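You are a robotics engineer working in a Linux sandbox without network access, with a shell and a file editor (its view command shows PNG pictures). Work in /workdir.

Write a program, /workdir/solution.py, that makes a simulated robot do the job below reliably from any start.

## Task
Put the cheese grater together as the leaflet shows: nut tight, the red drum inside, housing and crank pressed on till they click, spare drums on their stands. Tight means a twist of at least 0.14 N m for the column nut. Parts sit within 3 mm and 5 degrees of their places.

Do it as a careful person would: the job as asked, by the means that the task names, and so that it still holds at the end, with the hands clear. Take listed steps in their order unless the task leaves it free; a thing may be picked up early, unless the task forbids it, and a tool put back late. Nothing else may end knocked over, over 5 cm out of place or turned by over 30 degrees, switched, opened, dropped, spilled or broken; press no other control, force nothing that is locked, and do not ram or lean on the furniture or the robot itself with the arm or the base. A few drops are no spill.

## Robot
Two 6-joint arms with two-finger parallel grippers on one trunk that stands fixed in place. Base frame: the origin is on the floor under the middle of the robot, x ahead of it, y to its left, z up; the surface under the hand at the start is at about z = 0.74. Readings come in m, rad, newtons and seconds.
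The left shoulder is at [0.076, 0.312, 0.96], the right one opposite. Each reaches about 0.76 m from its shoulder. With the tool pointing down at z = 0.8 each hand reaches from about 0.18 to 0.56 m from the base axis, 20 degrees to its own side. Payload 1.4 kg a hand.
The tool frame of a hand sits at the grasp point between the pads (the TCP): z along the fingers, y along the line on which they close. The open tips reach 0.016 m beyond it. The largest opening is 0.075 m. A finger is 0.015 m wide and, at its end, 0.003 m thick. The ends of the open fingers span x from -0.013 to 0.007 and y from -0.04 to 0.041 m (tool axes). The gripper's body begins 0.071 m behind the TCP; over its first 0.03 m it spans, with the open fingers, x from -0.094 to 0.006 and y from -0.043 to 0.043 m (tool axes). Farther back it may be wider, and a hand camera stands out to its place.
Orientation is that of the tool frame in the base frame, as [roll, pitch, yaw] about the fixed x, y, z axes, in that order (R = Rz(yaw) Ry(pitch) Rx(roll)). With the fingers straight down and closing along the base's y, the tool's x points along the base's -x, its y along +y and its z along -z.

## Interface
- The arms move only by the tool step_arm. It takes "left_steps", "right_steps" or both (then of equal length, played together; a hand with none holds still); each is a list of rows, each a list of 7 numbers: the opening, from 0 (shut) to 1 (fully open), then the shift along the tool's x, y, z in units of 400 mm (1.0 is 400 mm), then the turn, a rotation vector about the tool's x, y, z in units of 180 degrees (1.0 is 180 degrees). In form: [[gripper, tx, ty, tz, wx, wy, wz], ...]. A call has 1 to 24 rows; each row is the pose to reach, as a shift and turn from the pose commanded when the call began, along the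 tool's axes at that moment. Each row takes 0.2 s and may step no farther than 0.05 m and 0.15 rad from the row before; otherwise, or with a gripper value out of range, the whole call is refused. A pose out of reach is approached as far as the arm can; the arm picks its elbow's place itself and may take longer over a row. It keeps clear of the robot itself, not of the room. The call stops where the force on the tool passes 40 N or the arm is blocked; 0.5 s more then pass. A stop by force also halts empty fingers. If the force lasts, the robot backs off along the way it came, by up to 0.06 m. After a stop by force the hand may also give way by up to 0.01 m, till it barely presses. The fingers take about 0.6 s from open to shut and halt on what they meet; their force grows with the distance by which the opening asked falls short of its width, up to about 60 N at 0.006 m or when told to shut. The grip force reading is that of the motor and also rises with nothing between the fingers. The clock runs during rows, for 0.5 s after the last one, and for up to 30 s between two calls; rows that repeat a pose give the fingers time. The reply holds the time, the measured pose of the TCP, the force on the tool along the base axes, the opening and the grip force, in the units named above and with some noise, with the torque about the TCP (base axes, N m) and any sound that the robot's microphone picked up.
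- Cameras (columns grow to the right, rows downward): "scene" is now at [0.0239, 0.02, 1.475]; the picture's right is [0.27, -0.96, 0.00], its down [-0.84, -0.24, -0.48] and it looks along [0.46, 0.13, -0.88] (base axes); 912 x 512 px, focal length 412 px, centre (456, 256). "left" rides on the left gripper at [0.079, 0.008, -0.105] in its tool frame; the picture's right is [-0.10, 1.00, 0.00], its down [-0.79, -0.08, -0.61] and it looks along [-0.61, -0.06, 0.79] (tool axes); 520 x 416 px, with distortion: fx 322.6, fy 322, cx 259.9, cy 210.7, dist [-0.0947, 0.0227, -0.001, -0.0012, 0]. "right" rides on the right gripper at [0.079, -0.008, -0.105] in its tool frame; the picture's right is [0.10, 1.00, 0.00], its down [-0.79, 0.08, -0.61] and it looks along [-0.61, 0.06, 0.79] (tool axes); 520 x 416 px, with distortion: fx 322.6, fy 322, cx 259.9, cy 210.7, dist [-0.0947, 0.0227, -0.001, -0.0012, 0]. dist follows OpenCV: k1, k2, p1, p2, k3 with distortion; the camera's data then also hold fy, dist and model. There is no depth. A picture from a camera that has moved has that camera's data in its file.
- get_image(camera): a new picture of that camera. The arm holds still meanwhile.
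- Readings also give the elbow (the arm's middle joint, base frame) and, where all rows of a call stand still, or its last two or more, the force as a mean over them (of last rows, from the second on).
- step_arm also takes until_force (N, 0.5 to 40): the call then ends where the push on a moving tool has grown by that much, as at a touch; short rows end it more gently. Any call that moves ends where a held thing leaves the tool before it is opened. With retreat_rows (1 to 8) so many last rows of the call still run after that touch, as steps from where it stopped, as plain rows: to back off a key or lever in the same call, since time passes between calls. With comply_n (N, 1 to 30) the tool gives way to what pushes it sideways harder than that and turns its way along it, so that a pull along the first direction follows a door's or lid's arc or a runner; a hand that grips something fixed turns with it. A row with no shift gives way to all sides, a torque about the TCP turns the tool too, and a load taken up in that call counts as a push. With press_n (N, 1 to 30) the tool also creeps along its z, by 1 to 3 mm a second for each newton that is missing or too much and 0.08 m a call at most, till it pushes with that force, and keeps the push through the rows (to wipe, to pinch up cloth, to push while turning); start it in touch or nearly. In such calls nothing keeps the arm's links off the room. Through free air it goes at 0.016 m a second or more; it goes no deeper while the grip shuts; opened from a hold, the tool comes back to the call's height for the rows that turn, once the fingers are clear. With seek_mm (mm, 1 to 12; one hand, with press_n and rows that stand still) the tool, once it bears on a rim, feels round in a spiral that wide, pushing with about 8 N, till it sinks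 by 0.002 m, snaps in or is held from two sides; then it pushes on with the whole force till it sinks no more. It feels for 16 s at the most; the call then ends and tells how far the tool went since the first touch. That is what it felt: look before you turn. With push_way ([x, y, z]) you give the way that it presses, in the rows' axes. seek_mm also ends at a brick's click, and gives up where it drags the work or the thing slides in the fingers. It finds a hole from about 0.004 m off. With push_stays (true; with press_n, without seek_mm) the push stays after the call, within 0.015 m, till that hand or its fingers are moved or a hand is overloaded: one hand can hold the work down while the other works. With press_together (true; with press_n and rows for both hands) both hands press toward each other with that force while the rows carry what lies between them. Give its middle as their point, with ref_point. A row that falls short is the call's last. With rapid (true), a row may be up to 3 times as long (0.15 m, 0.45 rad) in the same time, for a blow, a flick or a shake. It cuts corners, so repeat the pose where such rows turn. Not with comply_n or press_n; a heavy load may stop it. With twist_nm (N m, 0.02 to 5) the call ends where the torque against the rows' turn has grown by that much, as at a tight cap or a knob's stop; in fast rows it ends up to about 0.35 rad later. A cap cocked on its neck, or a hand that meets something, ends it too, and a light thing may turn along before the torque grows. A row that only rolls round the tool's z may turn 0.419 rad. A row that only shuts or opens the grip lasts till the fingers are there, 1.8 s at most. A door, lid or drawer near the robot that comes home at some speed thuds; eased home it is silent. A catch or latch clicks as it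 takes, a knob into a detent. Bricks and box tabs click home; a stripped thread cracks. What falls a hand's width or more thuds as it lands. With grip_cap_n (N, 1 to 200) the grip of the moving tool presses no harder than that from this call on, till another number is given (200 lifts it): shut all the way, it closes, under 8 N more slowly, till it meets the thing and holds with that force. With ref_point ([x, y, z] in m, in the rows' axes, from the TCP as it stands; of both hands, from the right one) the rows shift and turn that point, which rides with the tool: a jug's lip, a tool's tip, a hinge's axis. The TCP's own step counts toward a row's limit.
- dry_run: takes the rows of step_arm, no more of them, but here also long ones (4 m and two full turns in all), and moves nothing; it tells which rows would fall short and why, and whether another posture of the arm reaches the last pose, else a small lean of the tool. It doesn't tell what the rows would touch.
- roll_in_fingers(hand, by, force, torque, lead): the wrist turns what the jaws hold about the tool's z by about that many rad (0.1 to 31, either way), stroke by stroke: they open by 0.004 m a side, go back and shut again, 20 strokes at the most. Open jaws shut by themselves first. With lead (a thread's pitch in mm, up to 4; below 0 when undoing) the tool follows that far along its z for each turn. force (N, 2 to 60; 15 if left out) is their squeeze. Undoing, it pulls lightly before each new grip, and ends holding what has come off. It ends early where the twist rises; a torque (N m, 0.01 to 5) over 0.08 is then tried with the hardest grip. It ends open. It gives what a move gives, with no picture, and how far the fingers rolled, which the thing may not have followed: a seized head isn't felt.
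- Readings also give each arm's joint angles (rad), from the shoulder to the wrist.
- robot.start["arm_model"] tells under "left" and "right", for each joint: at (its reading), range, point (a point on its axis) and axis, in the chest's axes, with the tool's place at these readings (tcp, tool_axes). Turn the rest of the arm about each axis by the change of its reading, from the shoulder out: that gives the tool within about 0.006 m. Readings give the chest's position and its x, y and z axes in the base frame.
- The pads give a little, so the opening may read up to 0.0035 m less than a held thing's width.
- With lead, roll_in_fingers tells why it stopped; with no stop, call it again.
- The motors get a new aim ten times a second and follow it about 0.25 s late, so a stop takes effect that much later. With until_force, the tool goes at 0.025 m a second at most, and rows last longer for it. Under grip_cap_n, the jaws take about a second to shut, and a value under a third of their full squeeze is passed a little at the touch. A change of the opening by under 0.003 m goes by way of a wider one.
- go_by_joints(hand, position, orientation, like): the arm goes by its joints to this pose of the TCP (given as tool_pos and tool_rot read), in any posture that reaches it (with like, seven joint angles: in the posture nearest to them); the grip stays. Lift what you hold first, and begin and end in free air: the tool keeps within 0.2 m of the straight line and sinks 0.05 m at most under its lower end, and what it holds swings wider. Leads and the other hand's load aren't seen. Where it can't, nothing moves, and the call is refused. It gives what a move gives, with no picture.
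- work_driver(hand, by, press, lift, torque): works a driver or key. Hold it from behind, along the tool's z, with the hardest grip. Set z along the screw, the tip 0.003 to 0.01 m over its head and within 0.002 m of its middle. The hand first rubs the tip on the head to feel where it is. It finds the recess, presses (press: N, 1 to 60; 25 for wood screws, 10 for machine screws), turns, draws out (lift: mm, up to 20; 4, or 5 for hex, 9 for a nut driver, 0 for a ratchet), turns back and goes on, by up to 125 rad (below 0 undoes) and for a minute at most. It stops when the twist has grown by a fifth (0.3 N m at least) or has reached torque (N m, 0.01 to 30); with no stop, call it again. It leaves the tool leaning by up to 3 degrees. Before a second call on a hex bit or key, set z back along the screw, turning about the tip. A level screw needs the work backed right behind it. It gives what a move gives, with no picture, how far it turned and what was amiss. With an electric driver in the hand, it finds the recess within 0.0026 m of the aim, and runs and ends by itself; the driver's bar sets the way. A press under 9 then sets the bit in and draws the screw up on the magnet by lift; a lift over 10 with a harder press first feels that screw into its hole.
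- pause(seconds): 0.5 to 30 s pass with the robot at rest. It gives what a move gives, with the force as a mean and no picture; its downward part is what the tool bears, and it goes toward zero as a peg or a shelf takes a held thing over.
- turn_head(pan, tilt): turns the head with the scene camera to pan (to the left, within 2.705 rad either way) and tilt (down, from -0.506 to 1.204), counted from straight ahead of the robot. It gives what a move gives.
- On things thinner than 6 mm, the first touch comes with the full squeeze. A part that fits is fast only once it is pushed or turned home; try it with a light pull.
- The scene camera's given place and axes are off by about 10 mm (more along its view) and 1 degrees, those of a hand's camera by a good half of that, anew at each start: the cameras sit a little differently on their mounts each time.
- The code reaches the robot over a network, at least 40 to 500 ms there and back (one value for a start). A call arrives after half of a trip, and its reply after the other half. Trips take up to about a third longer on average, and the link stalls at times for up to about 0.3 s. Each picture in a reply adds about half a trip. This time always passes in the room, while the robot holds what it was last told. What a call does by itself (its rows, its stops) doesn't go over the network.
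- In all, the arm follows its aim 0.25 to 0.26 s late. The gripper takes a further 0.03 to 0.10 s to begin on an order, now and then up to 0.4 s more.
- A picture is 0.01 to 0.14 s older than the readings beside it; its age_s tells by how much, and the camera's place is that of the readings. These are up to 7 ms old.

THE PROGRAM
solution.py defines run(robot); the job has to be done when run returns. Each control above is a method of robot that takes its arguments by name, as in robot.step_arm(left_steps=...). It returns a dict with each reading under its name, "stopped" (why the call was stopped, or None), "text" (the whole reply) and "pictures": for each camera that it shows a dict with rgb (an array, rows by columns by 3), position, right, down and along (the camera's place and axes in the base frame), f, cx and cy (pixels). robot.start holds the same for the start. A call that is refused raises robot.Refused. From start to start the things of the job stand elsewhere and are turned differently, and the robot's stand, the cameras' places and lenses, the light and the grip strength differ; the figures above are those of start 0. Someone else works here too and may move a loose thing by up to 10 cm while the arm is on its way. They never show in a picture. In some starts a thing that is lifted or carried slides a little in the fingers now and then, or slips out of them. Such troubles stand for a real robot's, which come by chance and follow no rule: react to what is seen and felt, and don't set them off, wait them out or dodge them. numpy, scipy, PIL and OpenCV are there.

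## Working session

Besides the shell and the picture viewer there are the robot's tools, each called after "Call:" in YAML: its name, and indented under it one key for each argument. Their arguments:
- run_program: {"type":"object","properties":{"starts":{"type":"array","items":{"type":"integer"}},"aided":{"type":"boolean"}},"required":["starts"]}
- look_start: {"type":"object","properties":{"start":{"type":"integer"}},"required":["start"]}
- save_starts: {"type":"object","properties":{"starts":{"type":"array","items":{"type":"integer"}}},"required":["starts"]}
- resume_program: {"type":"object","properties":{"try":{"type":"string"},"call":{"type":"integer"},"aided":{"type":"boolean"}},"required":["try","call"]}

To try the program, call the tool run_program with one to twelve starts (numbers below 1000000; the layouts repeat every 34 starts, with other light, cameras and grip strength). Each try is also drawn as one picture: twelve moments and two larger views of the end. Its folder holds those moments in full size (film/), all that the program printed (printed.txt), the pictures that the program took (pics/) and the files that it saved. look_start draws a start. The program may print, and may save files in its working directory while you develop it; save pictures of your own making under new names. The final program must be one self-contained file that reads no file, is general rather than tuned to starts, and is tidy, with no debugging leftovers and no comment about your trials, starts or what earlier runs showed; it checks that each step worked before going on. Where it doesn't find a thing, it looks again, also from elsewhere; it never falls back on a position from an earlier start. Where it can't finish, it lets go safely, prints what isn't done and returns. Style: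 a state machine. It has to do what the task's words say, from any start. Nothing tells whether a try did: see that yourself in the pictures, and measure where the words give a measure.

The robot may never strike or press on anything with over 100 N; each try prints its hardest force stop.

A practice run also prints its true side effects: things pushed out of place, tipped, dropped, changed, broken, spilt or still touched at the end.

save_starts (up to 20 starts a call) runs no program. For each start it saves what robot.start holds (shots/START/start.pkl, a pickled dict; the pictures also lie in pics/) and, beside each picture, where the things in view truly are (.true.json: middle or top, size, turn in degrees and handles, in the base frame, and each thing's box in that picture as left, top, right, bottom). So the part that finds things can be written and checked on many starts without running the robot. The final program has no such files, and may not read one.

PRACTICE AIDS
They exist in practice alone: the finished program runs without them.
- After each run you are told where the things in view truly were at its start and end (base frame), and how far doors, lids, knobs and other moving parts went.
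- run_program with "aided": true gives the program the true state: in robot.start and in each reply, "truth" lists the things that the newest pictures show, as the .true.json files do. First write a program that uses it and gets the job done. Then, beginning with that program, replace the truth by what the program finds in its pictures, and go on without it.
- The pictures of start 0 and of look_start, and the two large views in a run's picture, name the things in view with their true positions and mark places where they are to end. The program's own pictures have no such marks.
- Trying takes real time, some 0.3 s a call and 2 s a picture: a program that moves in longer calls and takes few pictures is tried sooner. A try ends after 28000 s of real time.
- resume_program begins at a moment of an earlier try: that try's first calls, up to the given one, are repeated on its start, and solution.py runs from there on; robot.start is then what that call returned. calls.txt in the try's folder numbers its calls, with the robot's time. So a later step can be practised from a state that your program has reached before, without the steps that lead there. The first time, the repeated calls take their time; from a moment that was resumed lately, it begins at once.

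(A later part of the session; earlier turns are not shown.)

```bash
cd /workdir; cat src/i_plan.py src/j_move.py
```

```text
# ----------------------------------------------------------------------------
# Planning: clearances, grasps, paths and places to look from
# ----------------------------------------------------------------------------

REST = np.array([-0.7, -0.15, 1.65, 1.3, np.pi / 2, 0])
PARKED = np.array([-1.75, 0.1, 1.76, 1.2, np.pi / 2, 0])
SPARE, NUT_OPENING = 22 * MM, 39 * MM


class Obstacles:
    """The table and a set of solids and balls, to measure clearances against."""

    FAR = 0.04

    def __init__(self, placed, balls=None, table=TABLE):
        self.solids = [(solid, inv(T @ solid.T)) for kind, T in placed for solid in kind.solids]
        self.balls, self.table = balls, table

    @classmethod
    def around(cls, world, arm, skip=(), other_arm=True):
        """All that an arm has to keep clear of, but for what it holds and some things to skip."""
        other = world.other(arm)
        placed = [(t.kind, t.T) for t in world.things if t not in skip and t is not arm.load]
        balls = other.beads(other.tool.T[None], other.q[None], other.width) if other_arm else None
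        return cls(placed + [(DECK, arm.tool.stand)], balls)

    def clearance(self, middles, radii=0.0):
        """For each of a stack of sets of balls, the smallest gap to anything, up to FAR."""
        gaps = np.minimum((middles[..., 2] - radii).min(1) - self.table, self.FAR)
        centre = middles.mean(1)
        extent = (np.linalg.norm(middles - centre[:, None], axis=2) + radii).max(1)
        for solid, back in self.solids:
            near = np.flatnonzero(solid.distance(apply(back, centre)) - extent < gaps)
            if len(near):
                gaps[near] = np.minimum(gaps[near], (solid.distance(apply(back, middles[near])) - radii).min(1))
        if self.balls is not None:
            others, sizes = self.balls[0][0], self.balls[1]
            few = (sizes > 0.01) | (np.arange(len(sizes)) % 5 == 0)
            for ball, size in zip(others[few], np.maximum(sizes[few], 0.012)):
                near = np.flatnonzero(np.linalg.norm(centre - ball, axis=1) - extent - size < gaps)
                if len(near):
                    apart = np.linalg.norm(middles[near] - ball, axis=2) - radii - size
                    gaps[near] = np.minimum(gaps[near], apart.min(1))
        return gaps


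def opening_for(width):
    return np.minimum(width + np.minimum(width + 5 * MM, SPARE), OPEN)


class Grasps:
    """Ways in which the hand can hold a shape; grasps that its symmetry makes alike share a family."""

    def __init__(self, rows):
        self.G, self.widths, self.costs, self.firm, self.family = map(np.array, zip(*rows))
        self.families = self.family.max() + 1

    @classmethod
    def of(cls, kind):
        rows, families, itself = [], {}, Obstacles([(kind, np.eye(4))], table=-1)
        for grip in kind.grips:
            middles, radii = hand_beads([grip.width, grip.width + 8 * MM])
            for heading, lean, flip in product(grip.headings, range(0, 181, kind.lean_step), (0, 1)):
                G = grip.hand(heading, lean, flip)
                alike = (grip, lean, flip, heading % (360 // kind.fold) if kind.fold else 0)
                shut, closing = itself.clearance(apply(G, middles), np.where(radii > 0.01, radii, 0))
                if shut > -0.6 * MM and closing > 2.3 * MM:
                    rows.append((G, grip.width, grip.cost, grip.firm, families.setdefault(alike, len(families))))
        return cls(rows)

    @classmethod
    def on_rim(cls):
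        """Poses in which the half-open fingers bear on the rim of a drum's open end."""
        grip, rows = Grip((0, 0, 0), ANY, 26, 3), []
        for heading, lean, flip in product(grip.headings, range(100, 181, 10), (0, 1)):
            G = grip.hand(heading, lean, flip)
            beads = apply(G, hand_beads(opening_for(grip.width))[0][0])
            foremost = beads[np.linalg.norm(beads[:, :2], axis=1) < 30 * MM, 2].max()
            rows.append((shifted(G, -foremost * EZ), grip.width, (180 - lean) / 60, True, 0))
        return cls(rows)

    @classmethod
    def held(cls, arm):
        fold = arm.load.kind.fold or 72
        turns = [pose(R=rot(EZ * 2 * np.pi * k / fold)) for k in range(fold)]
        return cls([(turn @ inv(arm.load.local), arm.width, 0.0, True, 0) for turn in turns])


GRASPS = {kind: Grasps.of(kind) for kind in {step.kind for step in KIT.values()}}


def way_out(T):
    """The direction in which a hand leaves a grasp: back and up, in the plane of its fingers."""
    y, z = T[..., :3, 1], T[..., :3, 2]
    return unit(0.8 * (EZ - y * y[..., 2:]) - z)


class Station:
    """A pose at which a part is taken or left, with what each grasp costs there for each arm."""

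    def __init__(self, part, T, lift=0.04 * EZ, seat=False):
        self.part, self.T, self.lift, self.seat = part, T, lift, seat
        self.grasps, self.costs = GRASPS[part.kind], {}

    def assess(self, arm, obstacles, wanted=None, slack=0):
        """Fills in the costs of the grasps of the wanted families, and gives each family's least."""
        grasps = self.grasps
        allowed = grasps.firm & (arm.hand in KIT[self.part.name].hands) | (not self.seat)
        i = np.flatnonzero(allowed if wanted is None else allowed & wanted[grasps.family])
        T = self.T @ grasps.G[i]
        cost = grasps.costs[i] + 1.2 * np.arccos(np.clip(-T[:, 2, 2], -1, 1)) ** 2
        itself = Obstacles([(self.part.kind, self.T)], table=-1)
        checks = [(0, 0, True), (0, 1, False), (0.05, 0, True), (0.025, 0, True), (0, 0, False)]
        for out, lifted, _ in checks[:3]:
            room = arm.solve(shifted(T, out * way_out(T) + lifted * self.lift))[1]
            i, T, cost = (a[room > 0.06 - 0.05 * slack] for a in (i, T, cost + 0.6 * ramp(room, 0.3, 0.06) ** 2))
        for out, lifted, is_open in checks:
            if not len(i):
                break
            there = shifted(T, out * way_out(T) + lifted * self.lift)
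            widths = opening_for(grasps.widths[i]) if is_open else grasps.widths[i]
            beads = arm.beads(there, arm.solve(there)[0], widths)
            clear = obstacles.clearance(*beads)
            cost = cost + 0.35 * ramp(clear, 0.012, 0) ** 2
            if out:
                clear = np.minimum(clear, itself.clearance(*beads) + 2 * MM)
            i, T, cost = (a[clear > -2 * MM * slack] for a in (i, T, cost))
        self.costs[arm] = np.full(len(grasps.G), np.inf)
        self.costs[arm][i] = cost
        least = np.full(grasps.families, np.inf)
        np.minimum.at(least, grasps.family[i], cost)
        return least

    def best(self, arm, family):
        return int(np.argmin(np.where(self.grasps.family == family, self.costs[arm], np.inf)))


class Transfer:
    """One carry: the arm, its grasp in the part's axes, and the station where the part is left."""

    def __init__(self, arm, family, origin, target, cost):
        i = origin.best(arm, family)
        self.arm, self.grasp, self.width = arm, origin.grasps.G[i], origin.grasps.widths[i]
        self.family, self.target, self.cost = family, target, cost


class Planner:
    """Chooses grasps, stopovers, paths and viewpoints."""

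    STOPOVER_COST = 3.0

    def __init__(self, world):
        self.world = world
        self.rng = np.random.default_rng(0)

    def free_spots(self, part, count=6):
        """Well-spread places on the board with room for a part."""
        world = self.world
        inset = part.kind.mesh.radius * 0.75
        x, y = np.arange(-0.43 + inset, 0.43 - inset, 0.015), np.arange(-0.165 + inset, 0.14 - inset, 0.012)
        spots = apply(world.board.T, np.stack(np.meshgrid(x, y, 0.02), -1).reshape(-1, 3))
        others = Obstacles([(t.kind, t.T) for t in world.things if t not in (part, world.board)], table=-1)
        others.FAR = 0.2
        room = np.minimum(others.clearance(spots[:, None]), world.bare(spots)) - inset
        merit = np.where(room > 0.004, np.minimum(room, 0.04) - 0.3 * np.abs(spots[:, 0] - 0.38), -np.inf)
        chosen = []
        while len(chosen) < count and np.isfinite(merit.max()):
            chosen.append(spots[merit.argmax()])
            merit[np.linalg.norm(spots - chosen[-1], axis=1) < 0.09] = -np.inf
        return chosen

    def stopovers(self, part, any_way_up):
        """Stations on the board at which a part can be put down."""
        others = Obstacles([(t.kind, t.T) for t in self.world.things if t is not part])
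        ways = [R for R in part.kind.ways_to_lie(30) if any_way_up or R[2] @ part.kind.rests[0][2] > 0.99]
        poses = [part.kind.laid(R, spot, TABLE + 12 * MM) for spot in self.free_spots(part) for R in ways]
        return [Station(part, T) for T in poses if others.clearance(apply(T, part.kind.hull)[None] + 6 * MM * EZ) > 4 * MM]

    def seats(self, part):
        """The stations at which a part is let go of when it has been fitted."""
        world, step = self.world, KIT[part.name]
        way = world.way(part)
        T = shifted(world.home(part), -step.short * way)
        rolls = world.shaft_turn + np.arange(30, 360, 60) * DEG if part.kind is CRANK else [0]
        return [Station(part, T @ pose(R=rot(EZ * roll)), (step.short - step.stroke - step.hover) * way, True)
                for roll in rolls]

    def placing(self, arm, stations):
        """The best pose at which an arm can leave its load, held as it is, at one of some stations."""
        obstacles, grasps = Obstacles.around(self.world, arm, other_arm=False), Grasps.held(arm)
        for station in stations:
            station.grasps = grasps
        costs = [station.assess(arm, obstacles, slack=1)[0] for station in stations]
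        if not np.isfinite(costs).any():
            return None
        station = stations[np.argmin(costs)]
        return station.T @ grasps.G[station.best(arm, 0)] @ arm.load.local

    def bearing(self, arm, drum):
        """The best pose, in a drum's axes, in which a hand can push it home."""
        station = Station(drum, drum.T, -0.02 * drum.T[:3, 2])
        station.grasps = Grasps.on_rim()
        least = station.assess(arm, Obstacles.around(self.world, arm, [drum]), slack=1)[0]
        return station.grasps.G[station.best(arm, 0)] if np.isfinite(least) else None

    def transfer(self, part, shunned=()):
        """The first carry on the cheapest way to one of a part's seats, with stopovers if need be."""
        arms, families = self.world.arms, GRASPS[part.kind].families
        obstacles = [Obstacles.around(self.world, arm, [part], other_arm=False) for arm in arms]

        def assess(stations, wanted=None):
            masks = [None, None] if wanted is None else wanted.reshape(2, -1)
            return np.array([np.concatenate([s.assess(*entry) for entry in zip(arms, obstacles, masks)])
                             for s in stations]).reshape(len(stations), 2 * families)

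        def cheapest(stations, costs):
            if not np.isfinite(costs).any():
                return None
            k, way = np.unravel_index(costs.argmin(), costs.shape)
            return Transfer(arms[way // families], way % families, origin, stations[k], costs.min())

        origin, seats = Station(part, part.T), self.seats(part)
        take, leave = assess([origin])[0], assess(seats)
        for arm, family in shunned:
            take[arms.index(arm) * families + family] += 1.5
        best = cheapest(seats, take + leave)
        if best is not None and best.cost < take.min() + leave.min() + self.STOPOVER_COST:
            return best
        leave = leave.min(0)
        for thorough in (False, True):
            stops = self.stopovers(part, thorough)
            at = assess(stops, None if thorough else np.isfinite(take) | np.isfinite(leave))
            onward = (at + leave).min(1, initial=np.inf) + self.STOPOVER_COST
            for _ in range(2 * thorough):
                relay = (at + onward[:, None]).min(0, initial=np.inf)
                onward = np.minimum(onward, (at + relay).min(1, initial=np.inf) + self.STOPOVER_COST)
            via = cheapest(stops, take + at + onward[:, None])
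            if via is not None or best is not None:
                return min(filter(None, (best, via)), key=lambda t: t.cost)
        return None

    def stroke(self, nut):
        """The arm, and its hand's poses in the base's axes, that turn the nut farthest in one grip."""
        world, best = self.world, (0, None, None)
        for arm, lean in product(world.arms, np.arange(-50, 56, 2.5)):
            G = pose(12.5 * MM * EZ, rot(EY * (180 - lean) * DEG)) @ pose([1 * MM, 0, -10 * MM])
            poses = np.array([world.seat(nut) @ pose(R=rot(-EZ * turn * DEG)) @ G for turn in range(0, 480, 4)])
            q, room = arm.solve(world.base.T @ poses)
            free = room > 0.03
            if free.any():
                beads = arm.beads(world.base.T @ poses[free], q[free], NUT_OPENING)
                free[free] = Obstacles.around(world, arm, [nut], other_arm=False).clearance(*beads) > -1.5 * MM
            for first, last in np.flatnonzero(np.diff(np.r_[False, free, False])).reshape(-1, 2):
                spare = max(last - first - 28, 0) // 2
                merit = min(last - first, 28) - 1 - 0.03 * abs(lean)
                best = max(best, (merit, arm, poses[first + spare:last - spare]), key=lambda entry: entry[0])
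        return best[1:]

    def gaps(self, arm, obstacles, q, width):
        """Clearance of an arm and its load in each of some postures."""
        T = np.array([arm.tool.stand @ arm.chain.forward(row + arm.tool.terms[0]) for row in q])
        gaps = obstacles.clearance(*arm.beads(T, q, width))
        if arm.load is not None:
            gaps = np.minimum(gaps, obstacles.clearance(apply(T @ arm.load.local, arm.load.kind.hull)))
        return gaps

    def hemmed_in(self, arm):
        return self.gaps(arm, Obstacles.around(self.world, arm), arm.q[None], arm.width)[0] < 8 * MM

    def path(self, arm, goal, width):
        """Postures that lead to the goal's through free air, with as wide a margin as can be had, or None."""
        ways = (self.way(arm, goal, width, margin * MM, wild)
                for margin, wild in ((22, False), (13, False), (13, True), (6, True)))
        return next(filter(None, ways), None)

    def way(self, arm, goal, width, margin, wild):
        obstacles, start = Obstacles.around(self.world, arm), arm.q
        ends = self.gaps(arm, obstacles, np.array([start, goal]), width)
        A, B = arm.tool.T, arm.tool.place(goal)

        def length(a, b):
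            return norm((b - a) * [0.4, 0.4, 0.3, 0.25, 0.17, 0.12])

        def free(a, b):
            q = np.linspace(a, b, 2 + int(length(a, b) / 0.018))
            want = np.minimum(margin, (ends + 7 * margin * np.array([(length(start, r), length(r, goal)) for r in q])).min(1))
            return all((self.gaps(arm, obstacles, q[k::3], width) > want[k::3] - 1.5 * MM).all() for k in range(min(3, len(q))))

        def exits(T, q):
            moves = [h * EZ + back * unit(arm.chain.points[1] - T[:3, 3]) for h, back in
                     ((0.04, 0), (0.09, 0), (0.03, 0.06), (0.1, 0.08), (0.16, 0.03), (0.2, 0.12), (0.05, 0.15))]
            moves += [d * way_out(T) for d in (0.05, 0.11)] + [d * EY + 0.03 * EZ for d in (-0.08, 0.08)]
            if wild:
                moves = self.rng.normal(0, 0.08, (25, 3)) + 0.07 * EZ
            near = arm.solve(np.array([shifted(T, d) for d in moves]))[0]
            near = np.clip(near, arm.chain.low + 0.05, arm.chain.high - 0.05)
            return [row for row in near if row[2] + arm.chain.crook > 0.3 and free(q, row)]

        if free(start, goal):
            return [goal]
        routes = list(product([start] + exits(A, start), [goal] + exits(B, goal)))
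        routes += [(a, np.r_[(a[0] + b[0]) / 2, REST[1:3], (a[3:] + b[3:]) / 2], b) for a, b in routes]
        routes.sort(key=lambda r: sum(length(a, b) for a, b in zip([start, *r], [*r, goal])))
        for route in routes[:250]:
            if all(free(a, b) for a, b in zip(route, route[1:])):
                return [*route, goal]
        return None

    def viewpoints(self, arm, point, far=0.2, prefer=None, subject=()):
        """Postures, best first, from which an arm's camera has a clear view of a point."""
        n = 2500
        heading, dip = self.rng.uniform(-np.pi, np.pi, n), self.rng.uniform(5, 85, n) * DEG
        sight = np.column_stack([np.cos(dip) * np.cos(heading), np.cos(dip) * np.sin(heading), -np.sin(dip)])
        y = unit(np.cross(sight, self.rng.normal(size=(n, 3))))
        distance = far * self.rng.uniform(0.85, 1.7, n)
        T = np.tile(np.eye(4), (n, 1, 1))
        T[:, :3] = np.stack([np.cross(y, sight), y, sight, point - distance[:, None] * sight], 2)
        T = T @ pose(R=rot(-EX * 0.27)) @ inv(arm.camera.local)
        q, room = arm.solve(T)
        cost = 1.5 * distance / far + 0.5 * np.linalg.norm(q - (arm.q + REST) / 2, axis=1) + (prefer(sight) if prefer else 0)
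        i = np.flatnonzero(room > 0.1)
        i = i[np.argsort(cost[i])][:500]
        if not len(i):
            return []
        i = i[Obstacles.around(self.world, arm).clearance(*arm.beads(T[i], q[i], OPEN)) > 0.025]
        if not len(i):
            return []
        line = point - (np.linspace(0.15, 0.9, 14)[:, None] * distance[i, None, None]) * sight[i, None]
        hidden = ramp(Obstacles.around(self.world, arm, subject).clearance(line), 0.012, -0.003)
        return q[i[np.argsort(cost[i] + 3 * hidden)]]


# ----------------------------------------------------------------------------
# Moving the arms
# ----------------------------------------------------------------------------

class Mishap(Exception):
    """A step did not work."""


class Slip(Mishap):
    """A call ended because what the fingers held did not follow them."""


def line(A, B, step):
    """Poses from A, which is left out, to B."""
    d = gap(A, B)
    count = 1 + int(max(norm(d[:3]), 0.15 * norm(d[3:])) / step)
    return [nudged(A, d * k / count) for k in range(1, count + 1)]


class Driver:
    """Moves the arms by their joint angles, allowing for the joints' friction and softness.

    `latched` tells that a catch has been heard to take and has not let go since.
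    """

    STIFFNESS = np.array([80, 80, 80, 10, 10, 10])
    FRICTION, FRICTION_PER_LOAD = np.array([0.25, 0.2, 0.25, 0.04, 0.04, 0.04]), 0.066
    LEARNING = np.array([0.15, 0.35, 0.35, 0.2, 0.15, 0.1])
    PART_WEIGHT = 0.5

    def __init__(self, robot, world, planner):
        self.robot, self.world, self.planner = robot, world, planner
        self.latched = False

    def call(self, control, **arguments):
        try:
            reply = getattr(self.robot, control)(**arguments)
        except self.robot.Refused as refusal:
            raise Mishap(f"{control} was refused: {refusal}") from None
        for arm in self.world.arms:
            arm.read(reply)
        for sound in re.findall(r"\b(snap|click|pop)", reply["text"]):
            self.latched = sound != "pop"
        return reply

    def aim_for(self, arm, q, lead, push=0.0):
        """The command that brings the joints to q when they move in the directions of lead."""
        friction = self.FRICTION + self.FRICTION_PER_LOAD * np.abs(arm.tool.factors(q)[1])
        force = push + self.PART_WEIGHT * EZ * (arm.load is not None)
        torque = lead * friction + arm.chain.jacobian(q)[:3].T @ force
        return q + torque / self.STIFFNESS + ((1 - lead) * arm.drag[0] + (1 + lead) * arm.drag[1]) / 2

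    def anchor(self, arm):
        """Gives an arm a known commanded pose, where it stands, for later rows to count from."""
        if arm.anchored:
            return
        aim = self.aim_for(arm, arm.q, 0)
        T = arm.chain.forward(aim)
        self.call("go_by_joints", hand=arm.hand, position=T[:3, 3].tolist(),
                  orientation=Rotation.from_matrix(T[:3, :3]).as_euler("xyz").tolist(),
                  like=np.insert(aim, 2, 0).tolist())
        arm.aim, arm.anchored = aim, True

    @staticmethod
    def rows_needed(arm, a, b):
        """The length of a move between two postures, in rows."""
        T = [arm.chain.forward(q) for q in np.linspace(a, b, 2 + int(norm(b - a) / 0.1))]
        steps = np.array([gap(A, B) for A, B in zip(T, T[1:])]).reshape(-1, 2, 3)
        return len(steps) * (np.linalg.norm(steps, axis=2) / [0.047, 0.14]).max()

    def play(self, routes, **options):
        """Commands each arm through its postures, with as many rows between them as they need."""
        for arm in routes:
            self.anchor(arm)
        routes = {arm: np.clip(route, arm.chain.low + 0.003, arm.chain.high - 0.003) for arm, route in routes.items()}
        rows = {arm: [q for a, b in zip([arm.aim, *route], route)
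                      for q in np.linspace(a, b, 2 + int(self.rows_needed(arm, a, b)))[1:]]
                for arm, route in routes.items()}
        count = max(map(len, rows.values()))
        for first in range(0, count, 24):
            chunks = {arm: (qs + qs[-1:] * count)[first:min(first + 24, count)] for arm, qs in rows.items()}
            steps = {}
            for arm, chunk in chunks.items():
                moves = inv(arm.chain.forward(arm.aim)) @ [arm.chain.forward(q) for q in chunk]
                steps[arm.hand + "_steps"] = [np.r_[arm.opening / OPEN, D[:3, 3] / 0.4, rotvec(D) / np.pi].tolist()
                                              for D in moves]
            reply = self.call("step_arm", **steps, **options)
            short = "out of reach" in reply["text"]
            for arm, chunk in chunks.items():
                arm.aim, arm.anchored = chunk[-1], not (short or reply["stopped"])
            if reply["stopped"]:
                raise (Slip if "left the tool" in reply["stopped"] else Mishap)(reply["stopped"])
            if short and (first + 24 < count or any(norm(arm.aim - arm.q) > 0.2 for arm in chunks)):
                raise Mishap("a pose was out of reach")

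    def travel(self, arm, goal, opening=None):
        """Takes an arm to a posture through free air."""
        self.anchor(arm)
        route = self.planner.path(arm, goal, max(arm.width, opening or 0))
        if route is None:
            raise Mishap(f"the {arm.hand} arm has no free way")
        last = goal - [q for q in (arm.q + 1e-6, *route) if norm(q - goal) > 0][-1]
        arm.lead = np.tanh(last / 0.005)
        aim, row = self.aim_for(arm, goal, arm.lead), last / max(self.rows_needed(arm, goal - last, goal), 1)
        arm.opening = arm.opening if opening is None else opening
        self.play({arm: [q for q in route if norm(q - goal) > 0] + [aim - 0.6 * row, aim - 0.15 * row, aim]})
        self.learn_drag(arm, goal, 0.4)

    def rest(self, arm):
        if min(norm(arm.q - REST), norm(arm.q - PARKED)) > 0.2:
            self.travel(arm, REST)

    def park(self):
        """Swings both arms out of the head's sight."""
        if self.world.base.known:
            for arm in sorted(self.world.arms, key=lambda arm: self.planner.path(arm, REST, arm.width) is None):
                self.rest(arm)
        self.play({arm: [PARKED] for arm in self.world.arms})

    def learn_drag(self, arm, goal, trust=1.0):
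        """Learns from a free move how much more or less than expected each joint trails."""
        ways = np.maximum([-arm.lead, arm.lead], 0)
        arm.drag = arm.drag + ways * trust * self.LEARNING * (np.clip(goal - arm.q, -0.015, 0.015) - 0.1 * arm.drag)

    def aims(self, arm, poses, push=0.0):
        """Commands that take the hand through true poses, in each of which it is to exert a force."""
        route, q = [], arm.q
        for T, force in zip(poses, np.broadcast_to(push, (len(poses), 3))):
            target = arm.tool.joints_for(T)
            arm.lead = np.clip(arm.lead + (target - q) / 0.002, -1, 1)
            route.append(self.aim_for(arm, target, arm.lead, force))
            q = target
        return route

    def glide(self, arm, poses, push=0.0):
        self.play({arm: self.aims(arm, poses, push)})

    def relax(self, arm):
        """Takes the push off a hand that bears on something."""
        arm.lead = 0 * arm.lead
        self.play({arm: list(np.linspace(arm.aim, self.aim_for(arm, arm.q, 0), 4)[1:])})

    def settle(self, arm, T, tolerance=1.5 * MM, step=15 * MM):
        """Takes the hand straight to a true pose in free air, and corrects it until it is there."""
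        for _ in range(3):
            miss = gap(arm.tool.T, T)
            if max(norm(miss[:3]), 0.06 * norm(miss[3:])) < tolerance:
                break
            self.glide(arm, line(arm.tool.T, T, step))
            self.learn_drag(arm, arm.tool.joints_for(T))

    def grip(self, arm, opening, squeeze=200, then=(), push=0.0):
        """Opens or shuts the fingers, and then takes the hand through some true poses."""
        self.anchor(arm)
        arm.opening = opening
        self.play({arm: [arm.aim] + self.aims(arm, then, push)}, grip_cap_n=squeeze)
```

```bash
cd /workdir; cat src/k_eyes.py src/l_skill.py
```

```text
# ----------------------------------------------------------------------------
# Looking
# ----------------------------------------------------------------------------

class Eyes:
    """Takes pictures, moving the head or a hand to do so, and learns from them."""

    def __init__(self, robot, world, planner, driver):
        self.robot, self.world, self.planner, self.driver = robot, world, planner, driver
        self.head_moved, self.base_lost = True, False

    def turn_head(self, pan, tilt):
        self.driver.call("turn_head", pan=pan, tilt=tilt)
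        self.head_moved = True

    def look(self, camera):
        """A new view, with the camera placed by the fixed things in it."""
        world = self.world
        picture = self.robot.get_image(camera=camera.name)["pictures"][camera.name]
        if camera is world.head and self.head_moved:
            world.aim_head(picture)
            self.head_moved = False
        view = world.view(camera, picture)
        if world.base.known:
            self.base_lost = world.track(view, world.base, [9 * SLIDE, 120 * SLIDE], world.base.T) is False
            world.track(view, world.board)
            world.balance(view)
            world.follow_crank(view)
            for part in world.parts.values():
                if part.seated:
                    world.track(view, part)
        return view

    def overview(self):
        """Clears the arms away and looks with the head, finding the base anew if it has been moved."""
        world = self.world
        self.driver.park()
        view = self.look(world.head)
        if self.base_lost:
            world.find(view, world.base, world.base.middle, 0.12)
        return view

    def look_at(self, arm, point, far=0.2, prefer=None, subject=()):
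        """Takes an arm's camera to where it sees a point, and looks; None if there is no such place."""
        for q in self.planner.viewpoints(arm, point, far, prefer, subject)[:4]:
            if self.planner.path(arm, q, OPEN) is not None:
                self.driver.travel(arm, q, OPEN)
                return self.look(arm.camera)
        return None

    def look_again(self, arm, part):
        """Looks at a part from another side than the arm's camera is on."""
        last = unit(part.middle - arm.camera.T[:3, 3])
        return self.look_at(arm, part.middle, 0.2, lambda sight: 6 * np.abs(sight @ last - 0.5), [part, self.world.support(part)])

    def all_in_place(self):
        """Whether the head sees the base and the loose parts, as far as they are in sight, where they were."""
        world, view = self.world, self.look(self.world.head)
        return all([world.track(view, thing) is not False for thing in (world.base, *world.loose) if thing.known])

    def take_stock(self, view):
        """Checks the loose parts in a view, and searches it for those that are not where they were."""
        world = self.world
        for part in [part for part in world.loose if not part.known or world.track(view, part) is False]:
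            if not (part.known and world.find(view, part, part.middle, 0.12)) and view.camera is world.head:
                part.known = False
            if not part.known:
                world.find(view, part)

    def sweep(self, wanted, first=()):
        """Looks at some points, and then along the table, with the hands for as long as a wanted part is missing."""
        spots = [(x, -0.03, 0.03) for x in (0.15, 0.36, 0.0, -0.15, -0.36, -0.52, 0.52)]
        for point in [*first, *apply(self.world.board.T, spots)]:
            if all(part.known for part in wanted):
                return
            view = self.look_at(self.nearer_arm(point), point, 0.3, lambda sight: 4 * np.abs(sight[:, 2] + 0.85))
            if view is not None:
                self.take_stock(view)

    def read_shaft(self):
        """Looks at the red drum's shaft from two sides to see how its hexagon is turned."""
        world, votes = self.world, 0
        drum, (left, right) = world.parts["red drum"], world.arms
        self.driver.rest(left)
        for side in (-EZ, unit(EX - 0.5 * EZ)):
            wanted = unit(0.7 * side - drum.T[:3, 2])
            view = self.look_at(right, apply(drum.T, SHAFT.mesh.middle), 0.13,
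                                lambda sight: 8 * np.linalg.norm(sight - wanted, axis=1), [drum, world.support(drum)])
            votes += 0 if view is None else world.shaft_vote(view)
        world.shaft_turn = np.angle(votes) / 6

    def nearer_arm(self, point):
        """The arm that is nearer to a point; the other one makes way."""
        arm = min(self.world.arms, key=lambda arm: norm(arm.chain.points[0] - point))
        self.driver.rest(self.world.other(arm))
        return arm

    def calibrate(self, arm):
        """Looks at the base from several sides, which tells where the hand and its camera truly are."""
        base, inward = self.world.base, -np.sign(arm.chain.points[0, 1])
        for far, heading, dip in ((0.3, 40, 60), (0.22, 10, 40), (0.2, 85, 45), (0.18, 45, 75)):
            wanted = rot(EZ * inward * heading * DEG) @ rot(EY * dip * DEG) @ EX
            self.look_at(arm, base.middle, far, lambda sight: 6 * np.linalg.norm(sight - wanted, axis=1), [base])


# ----------------------------------------------------------------------------
# Handling the parts
# ----------------------------------------------------------------------------

class Fitter:
    """Picks parts up, carries them and fits them."""

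    def __init__(self, world, planner, driver, eyes):
        self.world, self.planner, self.driver, self.eyes = world, planner, driver, eyes

    def approach(self, part, transfer):
        """Brings the open hand before its grasp. True if the part still lies there."""
        arm, T = transfer.arm, part.T @ transfer.grasp
        self.driver.travel(arm, arm.tool.joints_for(shifted(T, 0.05 * way_out(T))), opening_for(transfer.width))
        part.loosen(spread(1, 1), pose(part.middle))
        seen = self.world.track(self.eyes.look(arm.camera), part, [SHOVE], pose(part.middle))
        moved = gap(T, part.T @ transfer.grasp)
        return seen and norm(moved[:3]) < 8 * MM and norm(moved[3:]) < 8 * DEG

    def grasp(self, part, transfer):
        arm, T = transfer.arm, part.T @ transfer.grasp
        self.driver.settle(arm, T, 2 * MM)
        self.driver.grip(arm, 0.0)
        if not max(transfer.width - 6.5 * MM, 0.4 * transfer.width) < arm.width < transfer.width + 3.5 * MM:
            raise Mishap(f"the fingers closed to {arm.width / MM:.0f} mm on the {part.name}")
        self.take_in_hand(arm, part, transfer.grasp)

    def lift(self, arm):
        self.driver.glide(arm, line(arm.tool.T, shifted(arm.tool.T, 0.04 * EZ), 12 * MM))
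        self.see_load(arm)

    def take_in_hand(self, arm, part, grasp):
        """Lets a part ride on the hand, centred and squared by the pads."""
        arm.load, arm.load_width = part, arm.width
        part.ride_on(arm.tool)
        part.loosen(spread(np.array([1, 3, 1]), np.array([2, 1.5, 3])), arm.tool.T)
        J = carry(-part.local[:3, 3]) @ self.world.belief.rows(part.slot)
        H = np.linalg.inv(spread(np.array([20, 0.4, 20]), np.array([0.6, 20, 1.5])))
        self.world.belief.learn(J, H, H @ gap(part.local @ grasp, np.eye(4)))

    def see_load(self, arm, view=None):
        """Checks that a part is still in the hand, and sees how it sits there."""
        part = arm.load
        if not arm.holding:
            raise Mishap(f"the {part.name} slipped out of the fingers")
        slips = [spread(slip * np.array([1, 0.1, 1]), slip * np.array([0.1, 1.2, 0.1])) for slip in (0.5, 3, 8)]
        part.loosen(slips[0], arm.tool.T)
        if self.world.track(view or self.eyes.look(arm.camera), part, slips[1:], arm.tool.T) is False:
            raise Mishap(f"the {part.name} is not seen in the hand")

    def let_go(self, arm):
        """Opens the fingers and draws the hand back."""
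        if arm.load is not None:
            arm.load.ride_on(None)
            arm.load.loosen(spread(1.5, 1.5), pose(arm.load.middle))
            arm.load = None
        self.driver.grip(arm, float(opening_for(arm.width)))
        self.back_off(arm)

    def back_off(self, arm):
        poses = line(arm.tool.T, shifted(arm.tool.T, 0.045 * way_out(arm.tool.T)), 12 * MM)
        self.driver.glide(arm, poses[:max(1, np.cumprod(arm.solve(np.array(poses))[1] > 0).sum())])

    def set_down(self, arm, station=None):
        """Puts a part down on the board, at a station if it can be left there, or else wherever it can."""
        part, planner = arm.load, self.planner
        T = planner.placing(arm, [station]) if station else None
        for any_way_up in (False, True):
            T = planner.placing(arm, planner.stopovers(part, any_way_up)) if T is None else T
        if T is None:
            raise Mishap(f"there is no place to put the {part.name} down")
        self.driver.travel(arm, arm.tool.joints_for(shifted(T, 0.03 * EZ) @ inv(part.local)))
        self.see_load(arm)
        self.driver.settle(arm, shifted(T, 4 * MM * EZ) @ inv(part.local), 2 * MM)
        self.driver.glide(arm, line(arm.tool.T, shifted(T, -2 * MM * EZ) @ inv(part.local), 3 * MM))
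        self.let_go(arm)


class Prop:
    """A hand whose fingertips bear on the rim of the drum in the housing."""

    OPENING, LIGHT = 48 * MM, 1.5

    def __init__(self, fitter, arm):
        self.fitter, self.driver, self.world, self.arm = fitter, fitter.driver, fitter.world, arm
        self.drum = self.world.parts["red drum"]
        self.bearing = fitter.planner.bearing(arm, self.drum)
        if self.bearing is None:
            raise Mishap(f"the {arm.hand} hand has no room behind the drum")

    def hand_at(self, away):
        return self.drum.T @ shifted(self.bearing, -away * EZ)

    def bring(self):
        self.driver.travel(self.arm, self.arm.tool.joints_for(self.hand_at(20 * MM)), self.OPENING)
        self.world.track(self.fitter.eyes.look(self.arm.camera), self.drum)
        self.driver.settle(self.arm, self.hand_at(6 * MM), 2 * MM, 5 * MM)

    def aims(self, forces):
        """Commands that push the drum towards its seat with each of some forces in turn."""
        way = self.drum.T[:3, 2]
        short = gap(self.drum.T, self.world.home(self.drum))[:3] @ way
        return self.driver.aims(self.arm, [self.hand_at(-short)] * len(forces), np.outer(forces, way))

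    def push(self, force):
        self.driver.play({self.arm: list(np.linspace(self.arm.aim, self.aims([force])[0], 8)[1:])})

    def leave(self):
        self.driver.glide(self.arm, line(self.arm.tool.T, self.hand_at(25 * MM), 8 * MM))


class Joint:
    """A part in a hand on its way into its seat."""

    MOST_DABS = 18

    def __init__(self, fitter, arm, goal):
        self.fitter, self.driver, self.world, self.arm, self.part = fitter, fitter.driver, fitter.world, arm, arm.load
        self.step, self.support = KIT[self.part.name], self.world.support(self.part)
        self.way, self.goal = self.world.way(self.part), inv(self.support.T) @ goal

    def hand_at(self, height, aside=0.0):
        """The pose of the hand that has the part so far short of its seat."""
        return shifted(self.support.T @ self.goal, aside - height * self.way) @ inv(self.part.local)

    def height(self):
        """How far the part is short of its seat."""
        return gap(self.part.T, self.support.T @ self.goal)[:3] @ self.way

    def aside(self, misses):
        """A place on a spiral across the way in."""
        return (misses > 2) * (0.9 + 0.1 * misses) * MM * frame_z(self.way) @ rot(EZ * 2.4 * misses) @ EX

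    def near(self):
        return norm(gap(self.part.T, self.support.T @ self.goal)[:3]) < self.step.stroke + self.step.hover

    def entered(self):
        """Whether the part is so far in that it stays there by itself."""
        return self.driver.latched or self.world.engaged(self.part) and self.height() < 0.4 * self.step.stroke + self.step.short

    def withdraw(self):
        self.driver.relax(self.arm)
        way = (self.height() - self.step.stroke - self.step.hover) * self.way
        self.driver.glide(self.arm, line(self.arm.tool.T, shifted(self.arm.tool.T, way), 5 * MM))

    def bring(self):
        """Carries the part to the start of its way in. False if it has turned in the fingers meanwhile."""
        T = self.hand_at(self.step.stroke + self.step.hover)
        self.driver.travel(self.arm, self.arm.tool.joints_for(T))
        self.fitter.see_load(self.arm)
        return norm(gap(T, self.hand_at(0))[3:]) < 4 * DEG

    def watch(self):
        """Has the other hand's camera look at the joint from another side than this hand's does."""
        point = (self.support.T @ self.goal)[:3, 3] - self.step.stroke * self.way
        own = unit(np.cross(point - self.arm.camera.T[:3, 3], self.way))
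        view = self.fitter.eyes.look_at(self.world.other(self.arm), point, 0.2,
                                        lambda sight: -4 * np.abs(sight @ own), [self.support, self.part])
        if view is not None:
            self.world.track(view, self.part)

    def advance(self, height, aside=0.0):
        start = self.height()
        heights = np.r_[np.linspace(start, height, 2 + int(abs(height - start) / (3 * MM))), height]
        self.driver.glide(self.arm, [self.hand_at(h, aside) for h in heights])
        self.world.base.loosen(0.1 * SLIDE, self.world.base.T)

    def insert(self):
        """Feeds the part in by short dabs; where it is held up, it is dabbed around that place."""
        step = self.step
        level, end, misses = min(step.stroke, self.height() + 3 * MM), step.short + step.catch + 2.2 * MM, 0
        while level > end:
            if misses > self.MOST_DABS:
                raise Mishap(f"the {self.part.name} does not go in")
            aside = self.aside(misses)
            if level == step.stroke:
                self.driver.settle(self.arm, self.hand_at(level + 4 * MM, aside), step=5 * MM)
            elif misses:
                self.advance(level + 4 * MM, aside)
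            if misses % 2 == 0 and (misses or level == step.stroke):
                self.fitter.see_load(self.arm)
            if misses % 6 == 2:
                self.watch()
            self.advance(max(level - 12 * MM, step.short - 4 * MM), aside)
            height = self.height()
            level, misses = (height, 0) if height < max(level - 5 * MM, end) else (level, misses + 1)

    def aims(self, forces, rolls=0.0):
        """Commands that push the part along its way with each of some forces, and roll it about that way."""
        T, axle = self.hand_at(self.height()), (self.support.T @ self.goal)[:3, 3]
        poses = [turned(T, roll * self.way, axle) for roll in np.broadcast_to(rolls, len(forces))]
        return {self.arm: self.driver.aims(self.arm, poses, np.outer(forces, self.way))}

    def push(self, forces, rolls=0.0):
        self.driver.play(self.aims(np.array(forces, float), rolls))

    def press(self):
        """Presses the part on, harder and harder, till it clicks; if it stays silent, a light pull tries it."""
        for force in range(6, 25, 4):
            self.push([force - 3, force - 1, force])
            if self.driver.latched:
                break
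        self.push([force / 2, 0])
        if not self.driver.latched:
            self.push([-1.5, -3, -3])
            self.driver.latched = self.height() < 4 * MM
        self.driver.relax(self.arm)
        if not self.driver.latched:
            raise Mishap(f"the {self.part.name} does not click")

    def fit(self):
        self.insert()
        if self.step.catch:
            self.press()
        self.fitter.let_go(self.arm)


class CrankJoint(Joint):
    """The crank on its way onto the shaft, while the other hand keeps the drum from giving way."""

    MOST_DABS, ON = 12, 6.5 * MM

    def __init__(self, fitter, arm, goal):
        super().__init__(fitter, arm, goal)
        self.prop = None

    def aims(self, forces, rolls=0.0):
        return {**super().aims(forces, rolls), self.prop.arm: self.prop.aims(forces.clip(0) + Prop.LIGHT)}

    def leeway(self, most):
        """How far, up to some angle, the hand has room to roll the crank about the shaft."""
        arm, rolls = self.arm, np.linspace(0, most, 9)
        axle = (self.support.T @ self.goal)[:3, 3]
        T = np.array([turned(self.hand_at(5 * MM), roll * self.way, axle) for roll in rolls[1:]])
        q, room = arm.solve(T)
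        clear = Obstacles.around(self.world, arm).clearance(*arm.beads(T, q, arm.width))
        return rolls[np.cumprod((room > 0.02) & (clear > -2 * MM)).sum()]

    def worm_on(self, most):
        """Rocks the crank on the end of the shaft till the hexagons mate. True if they do."""
        roll = 0.0
        self.push([1, 2, 3, 3])
        for way in (1, -1):
            if self.height() > self.ON:
                last, roll = roll, self.leeway(way * most)
                rolls = np.linspace(last, roll, 2 + int(abs(roll - last) / (3 * DEG)))
                self.push(np.full(len(rolls), 3), rolls)
        if self.height() <= self.ON:
            self.goal = self.goal @ pose(R=rot(-EZ * roll))
        return self.height() <= self.ON

    def insert(self):
        for misses in range(self.MOST_DABS):
            if self.height() > self.ON:
                self.driver.settle(self.arm, self.hand_at(self.step.stroke + 5 * MM, self.aside(misses)), step=5 * MM)
                self.fitter.see_load(self.arm)
                self.advance(self.step.stroke - 3 * MM, self.aside(misses))
            if self.worm_on((12 + 18 * (misses % 2)) * DEG):
                return
            self.push([1.5, 0])
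        raise Mishap("the crank does not go on")

    def fit(self):
        self.prop = Prop(self.fitter, self.world.other(self.arm))
        self.prop.bring()
        self.prop.push(Prop.LIGHT)
        super().fit()
        self.prop.leave()


class Wrench:
    """A hand that turns the nut in strokes. Its squeeze is such that it slips once the nut is tight."""

    SQUEEZE, TIGHT, MOST_TURNS = 34, 0.22, 10

    def __init__(self, fitter, nut):
        self.fitter, self.driver, self.world, self.nut = fitter, fitter.driver, fitter.world, nut
        self.arm, self.poses = fitter.planner.stroke(nut)
        if self.arm is None:
            raise Mishap("no hand has room to turn the nut")

    def path(self):
        count = len(self.poses)
        return self.world.base.T @ self.poses[np.r_[0:count - 1:2, count - 1]]

    def height(self):
        """Looks how far the nut is above its seat."""
        world, base, nut = self.world, self.world.base, self.nut
        base.loosen(0.3 * SLIDE, base.T)
        nut.put(base, shifted(world.seat(nut), 3 * MM * EZ), spread(np.array([0.3, 0.3, 4]), 0.3))
        if not world.track(self.fitter.eyes.look(self.arm.camera), nut):
            nut.ride_on(None)
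            raise Mishap("the nut is not seen on its stud")
        return nut.local[2, 3] - world.seat(nut)[2, 3]

    def twist(self):
        """The torque on the nut, from how far the joints trail their command."""
        arm, driver = self.arm, self.driver
        torques = driver.STIFFNESS * (arm.aim - driver.aim_for(arm, arm.q, arm.lead))
        J = carry(self.nut.middle - arm.tool.T[:3, 3]) @ arm.chain.jacobian(arm.q)
        usual, noise = np.diag([2, 2, 3, 0.12, 0.12, 1]) ** 2, np.diag([0.15, 0.4, 0.4, 0.03, 0.03, 0.02]) ** 2
        return -(usual @ J @ np.linalg.solve(J.T @ usual @ J + noise, torques))[5]

    def stroke(self, rows=None):
        """Grips, turns, opens and turns back. Gives the torque at the end of the turn."""
        arm, driver, path = self.arm, self.driver, self.path()[:rows]
        try:
            driver.grip(arm, 0.0, self.SQUEEZE, path[1:], -1.0 * EZ)
            twist = self.twist()
        except Slip:
            twist = self.TIGHT
        driver.grip(arm, NUT_OPENING, then=path[-2::-1])
        driver.learn_drag(arm, arm.tool.joints_for(path[0]), 0.5)
        return twist

    def tighten(self):
        arm, driver, above = self.arm, self.driver, shifted(self.path(), 0.035 * way_out(self.path()))
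        entry = arm.solve(above)[1].argmax()
        driver.rest(self.world.other(arm))
        driver.travel(arm, arm.tool.joints_for(above[entry]), NUT_OPENING)
        height = self.height()
        driver.settle(arm, self.path()[entry], 2 * MM)
        driver.glide(arm, self.path()[entry::-1])
        per_turn = 2 * np.pi / norm(gap(self.poses[0], self.poses[-1])[3:])
        for count in range(1, int(self.MOST_TURNS * per_turn)):
            firm = self.stroke() >= self.TIGHT
            if firm or count % int(per_turn) == 0:
                height = self.height()
            if firm and height < 1.5 * MM and np.median([self.stroke(5) for _ in range(3)]) >= self.TIGHT:
                return
        raise Mishap(f"the nut does not get tight and stands {height / MM:.0f} mm above its seat")
```

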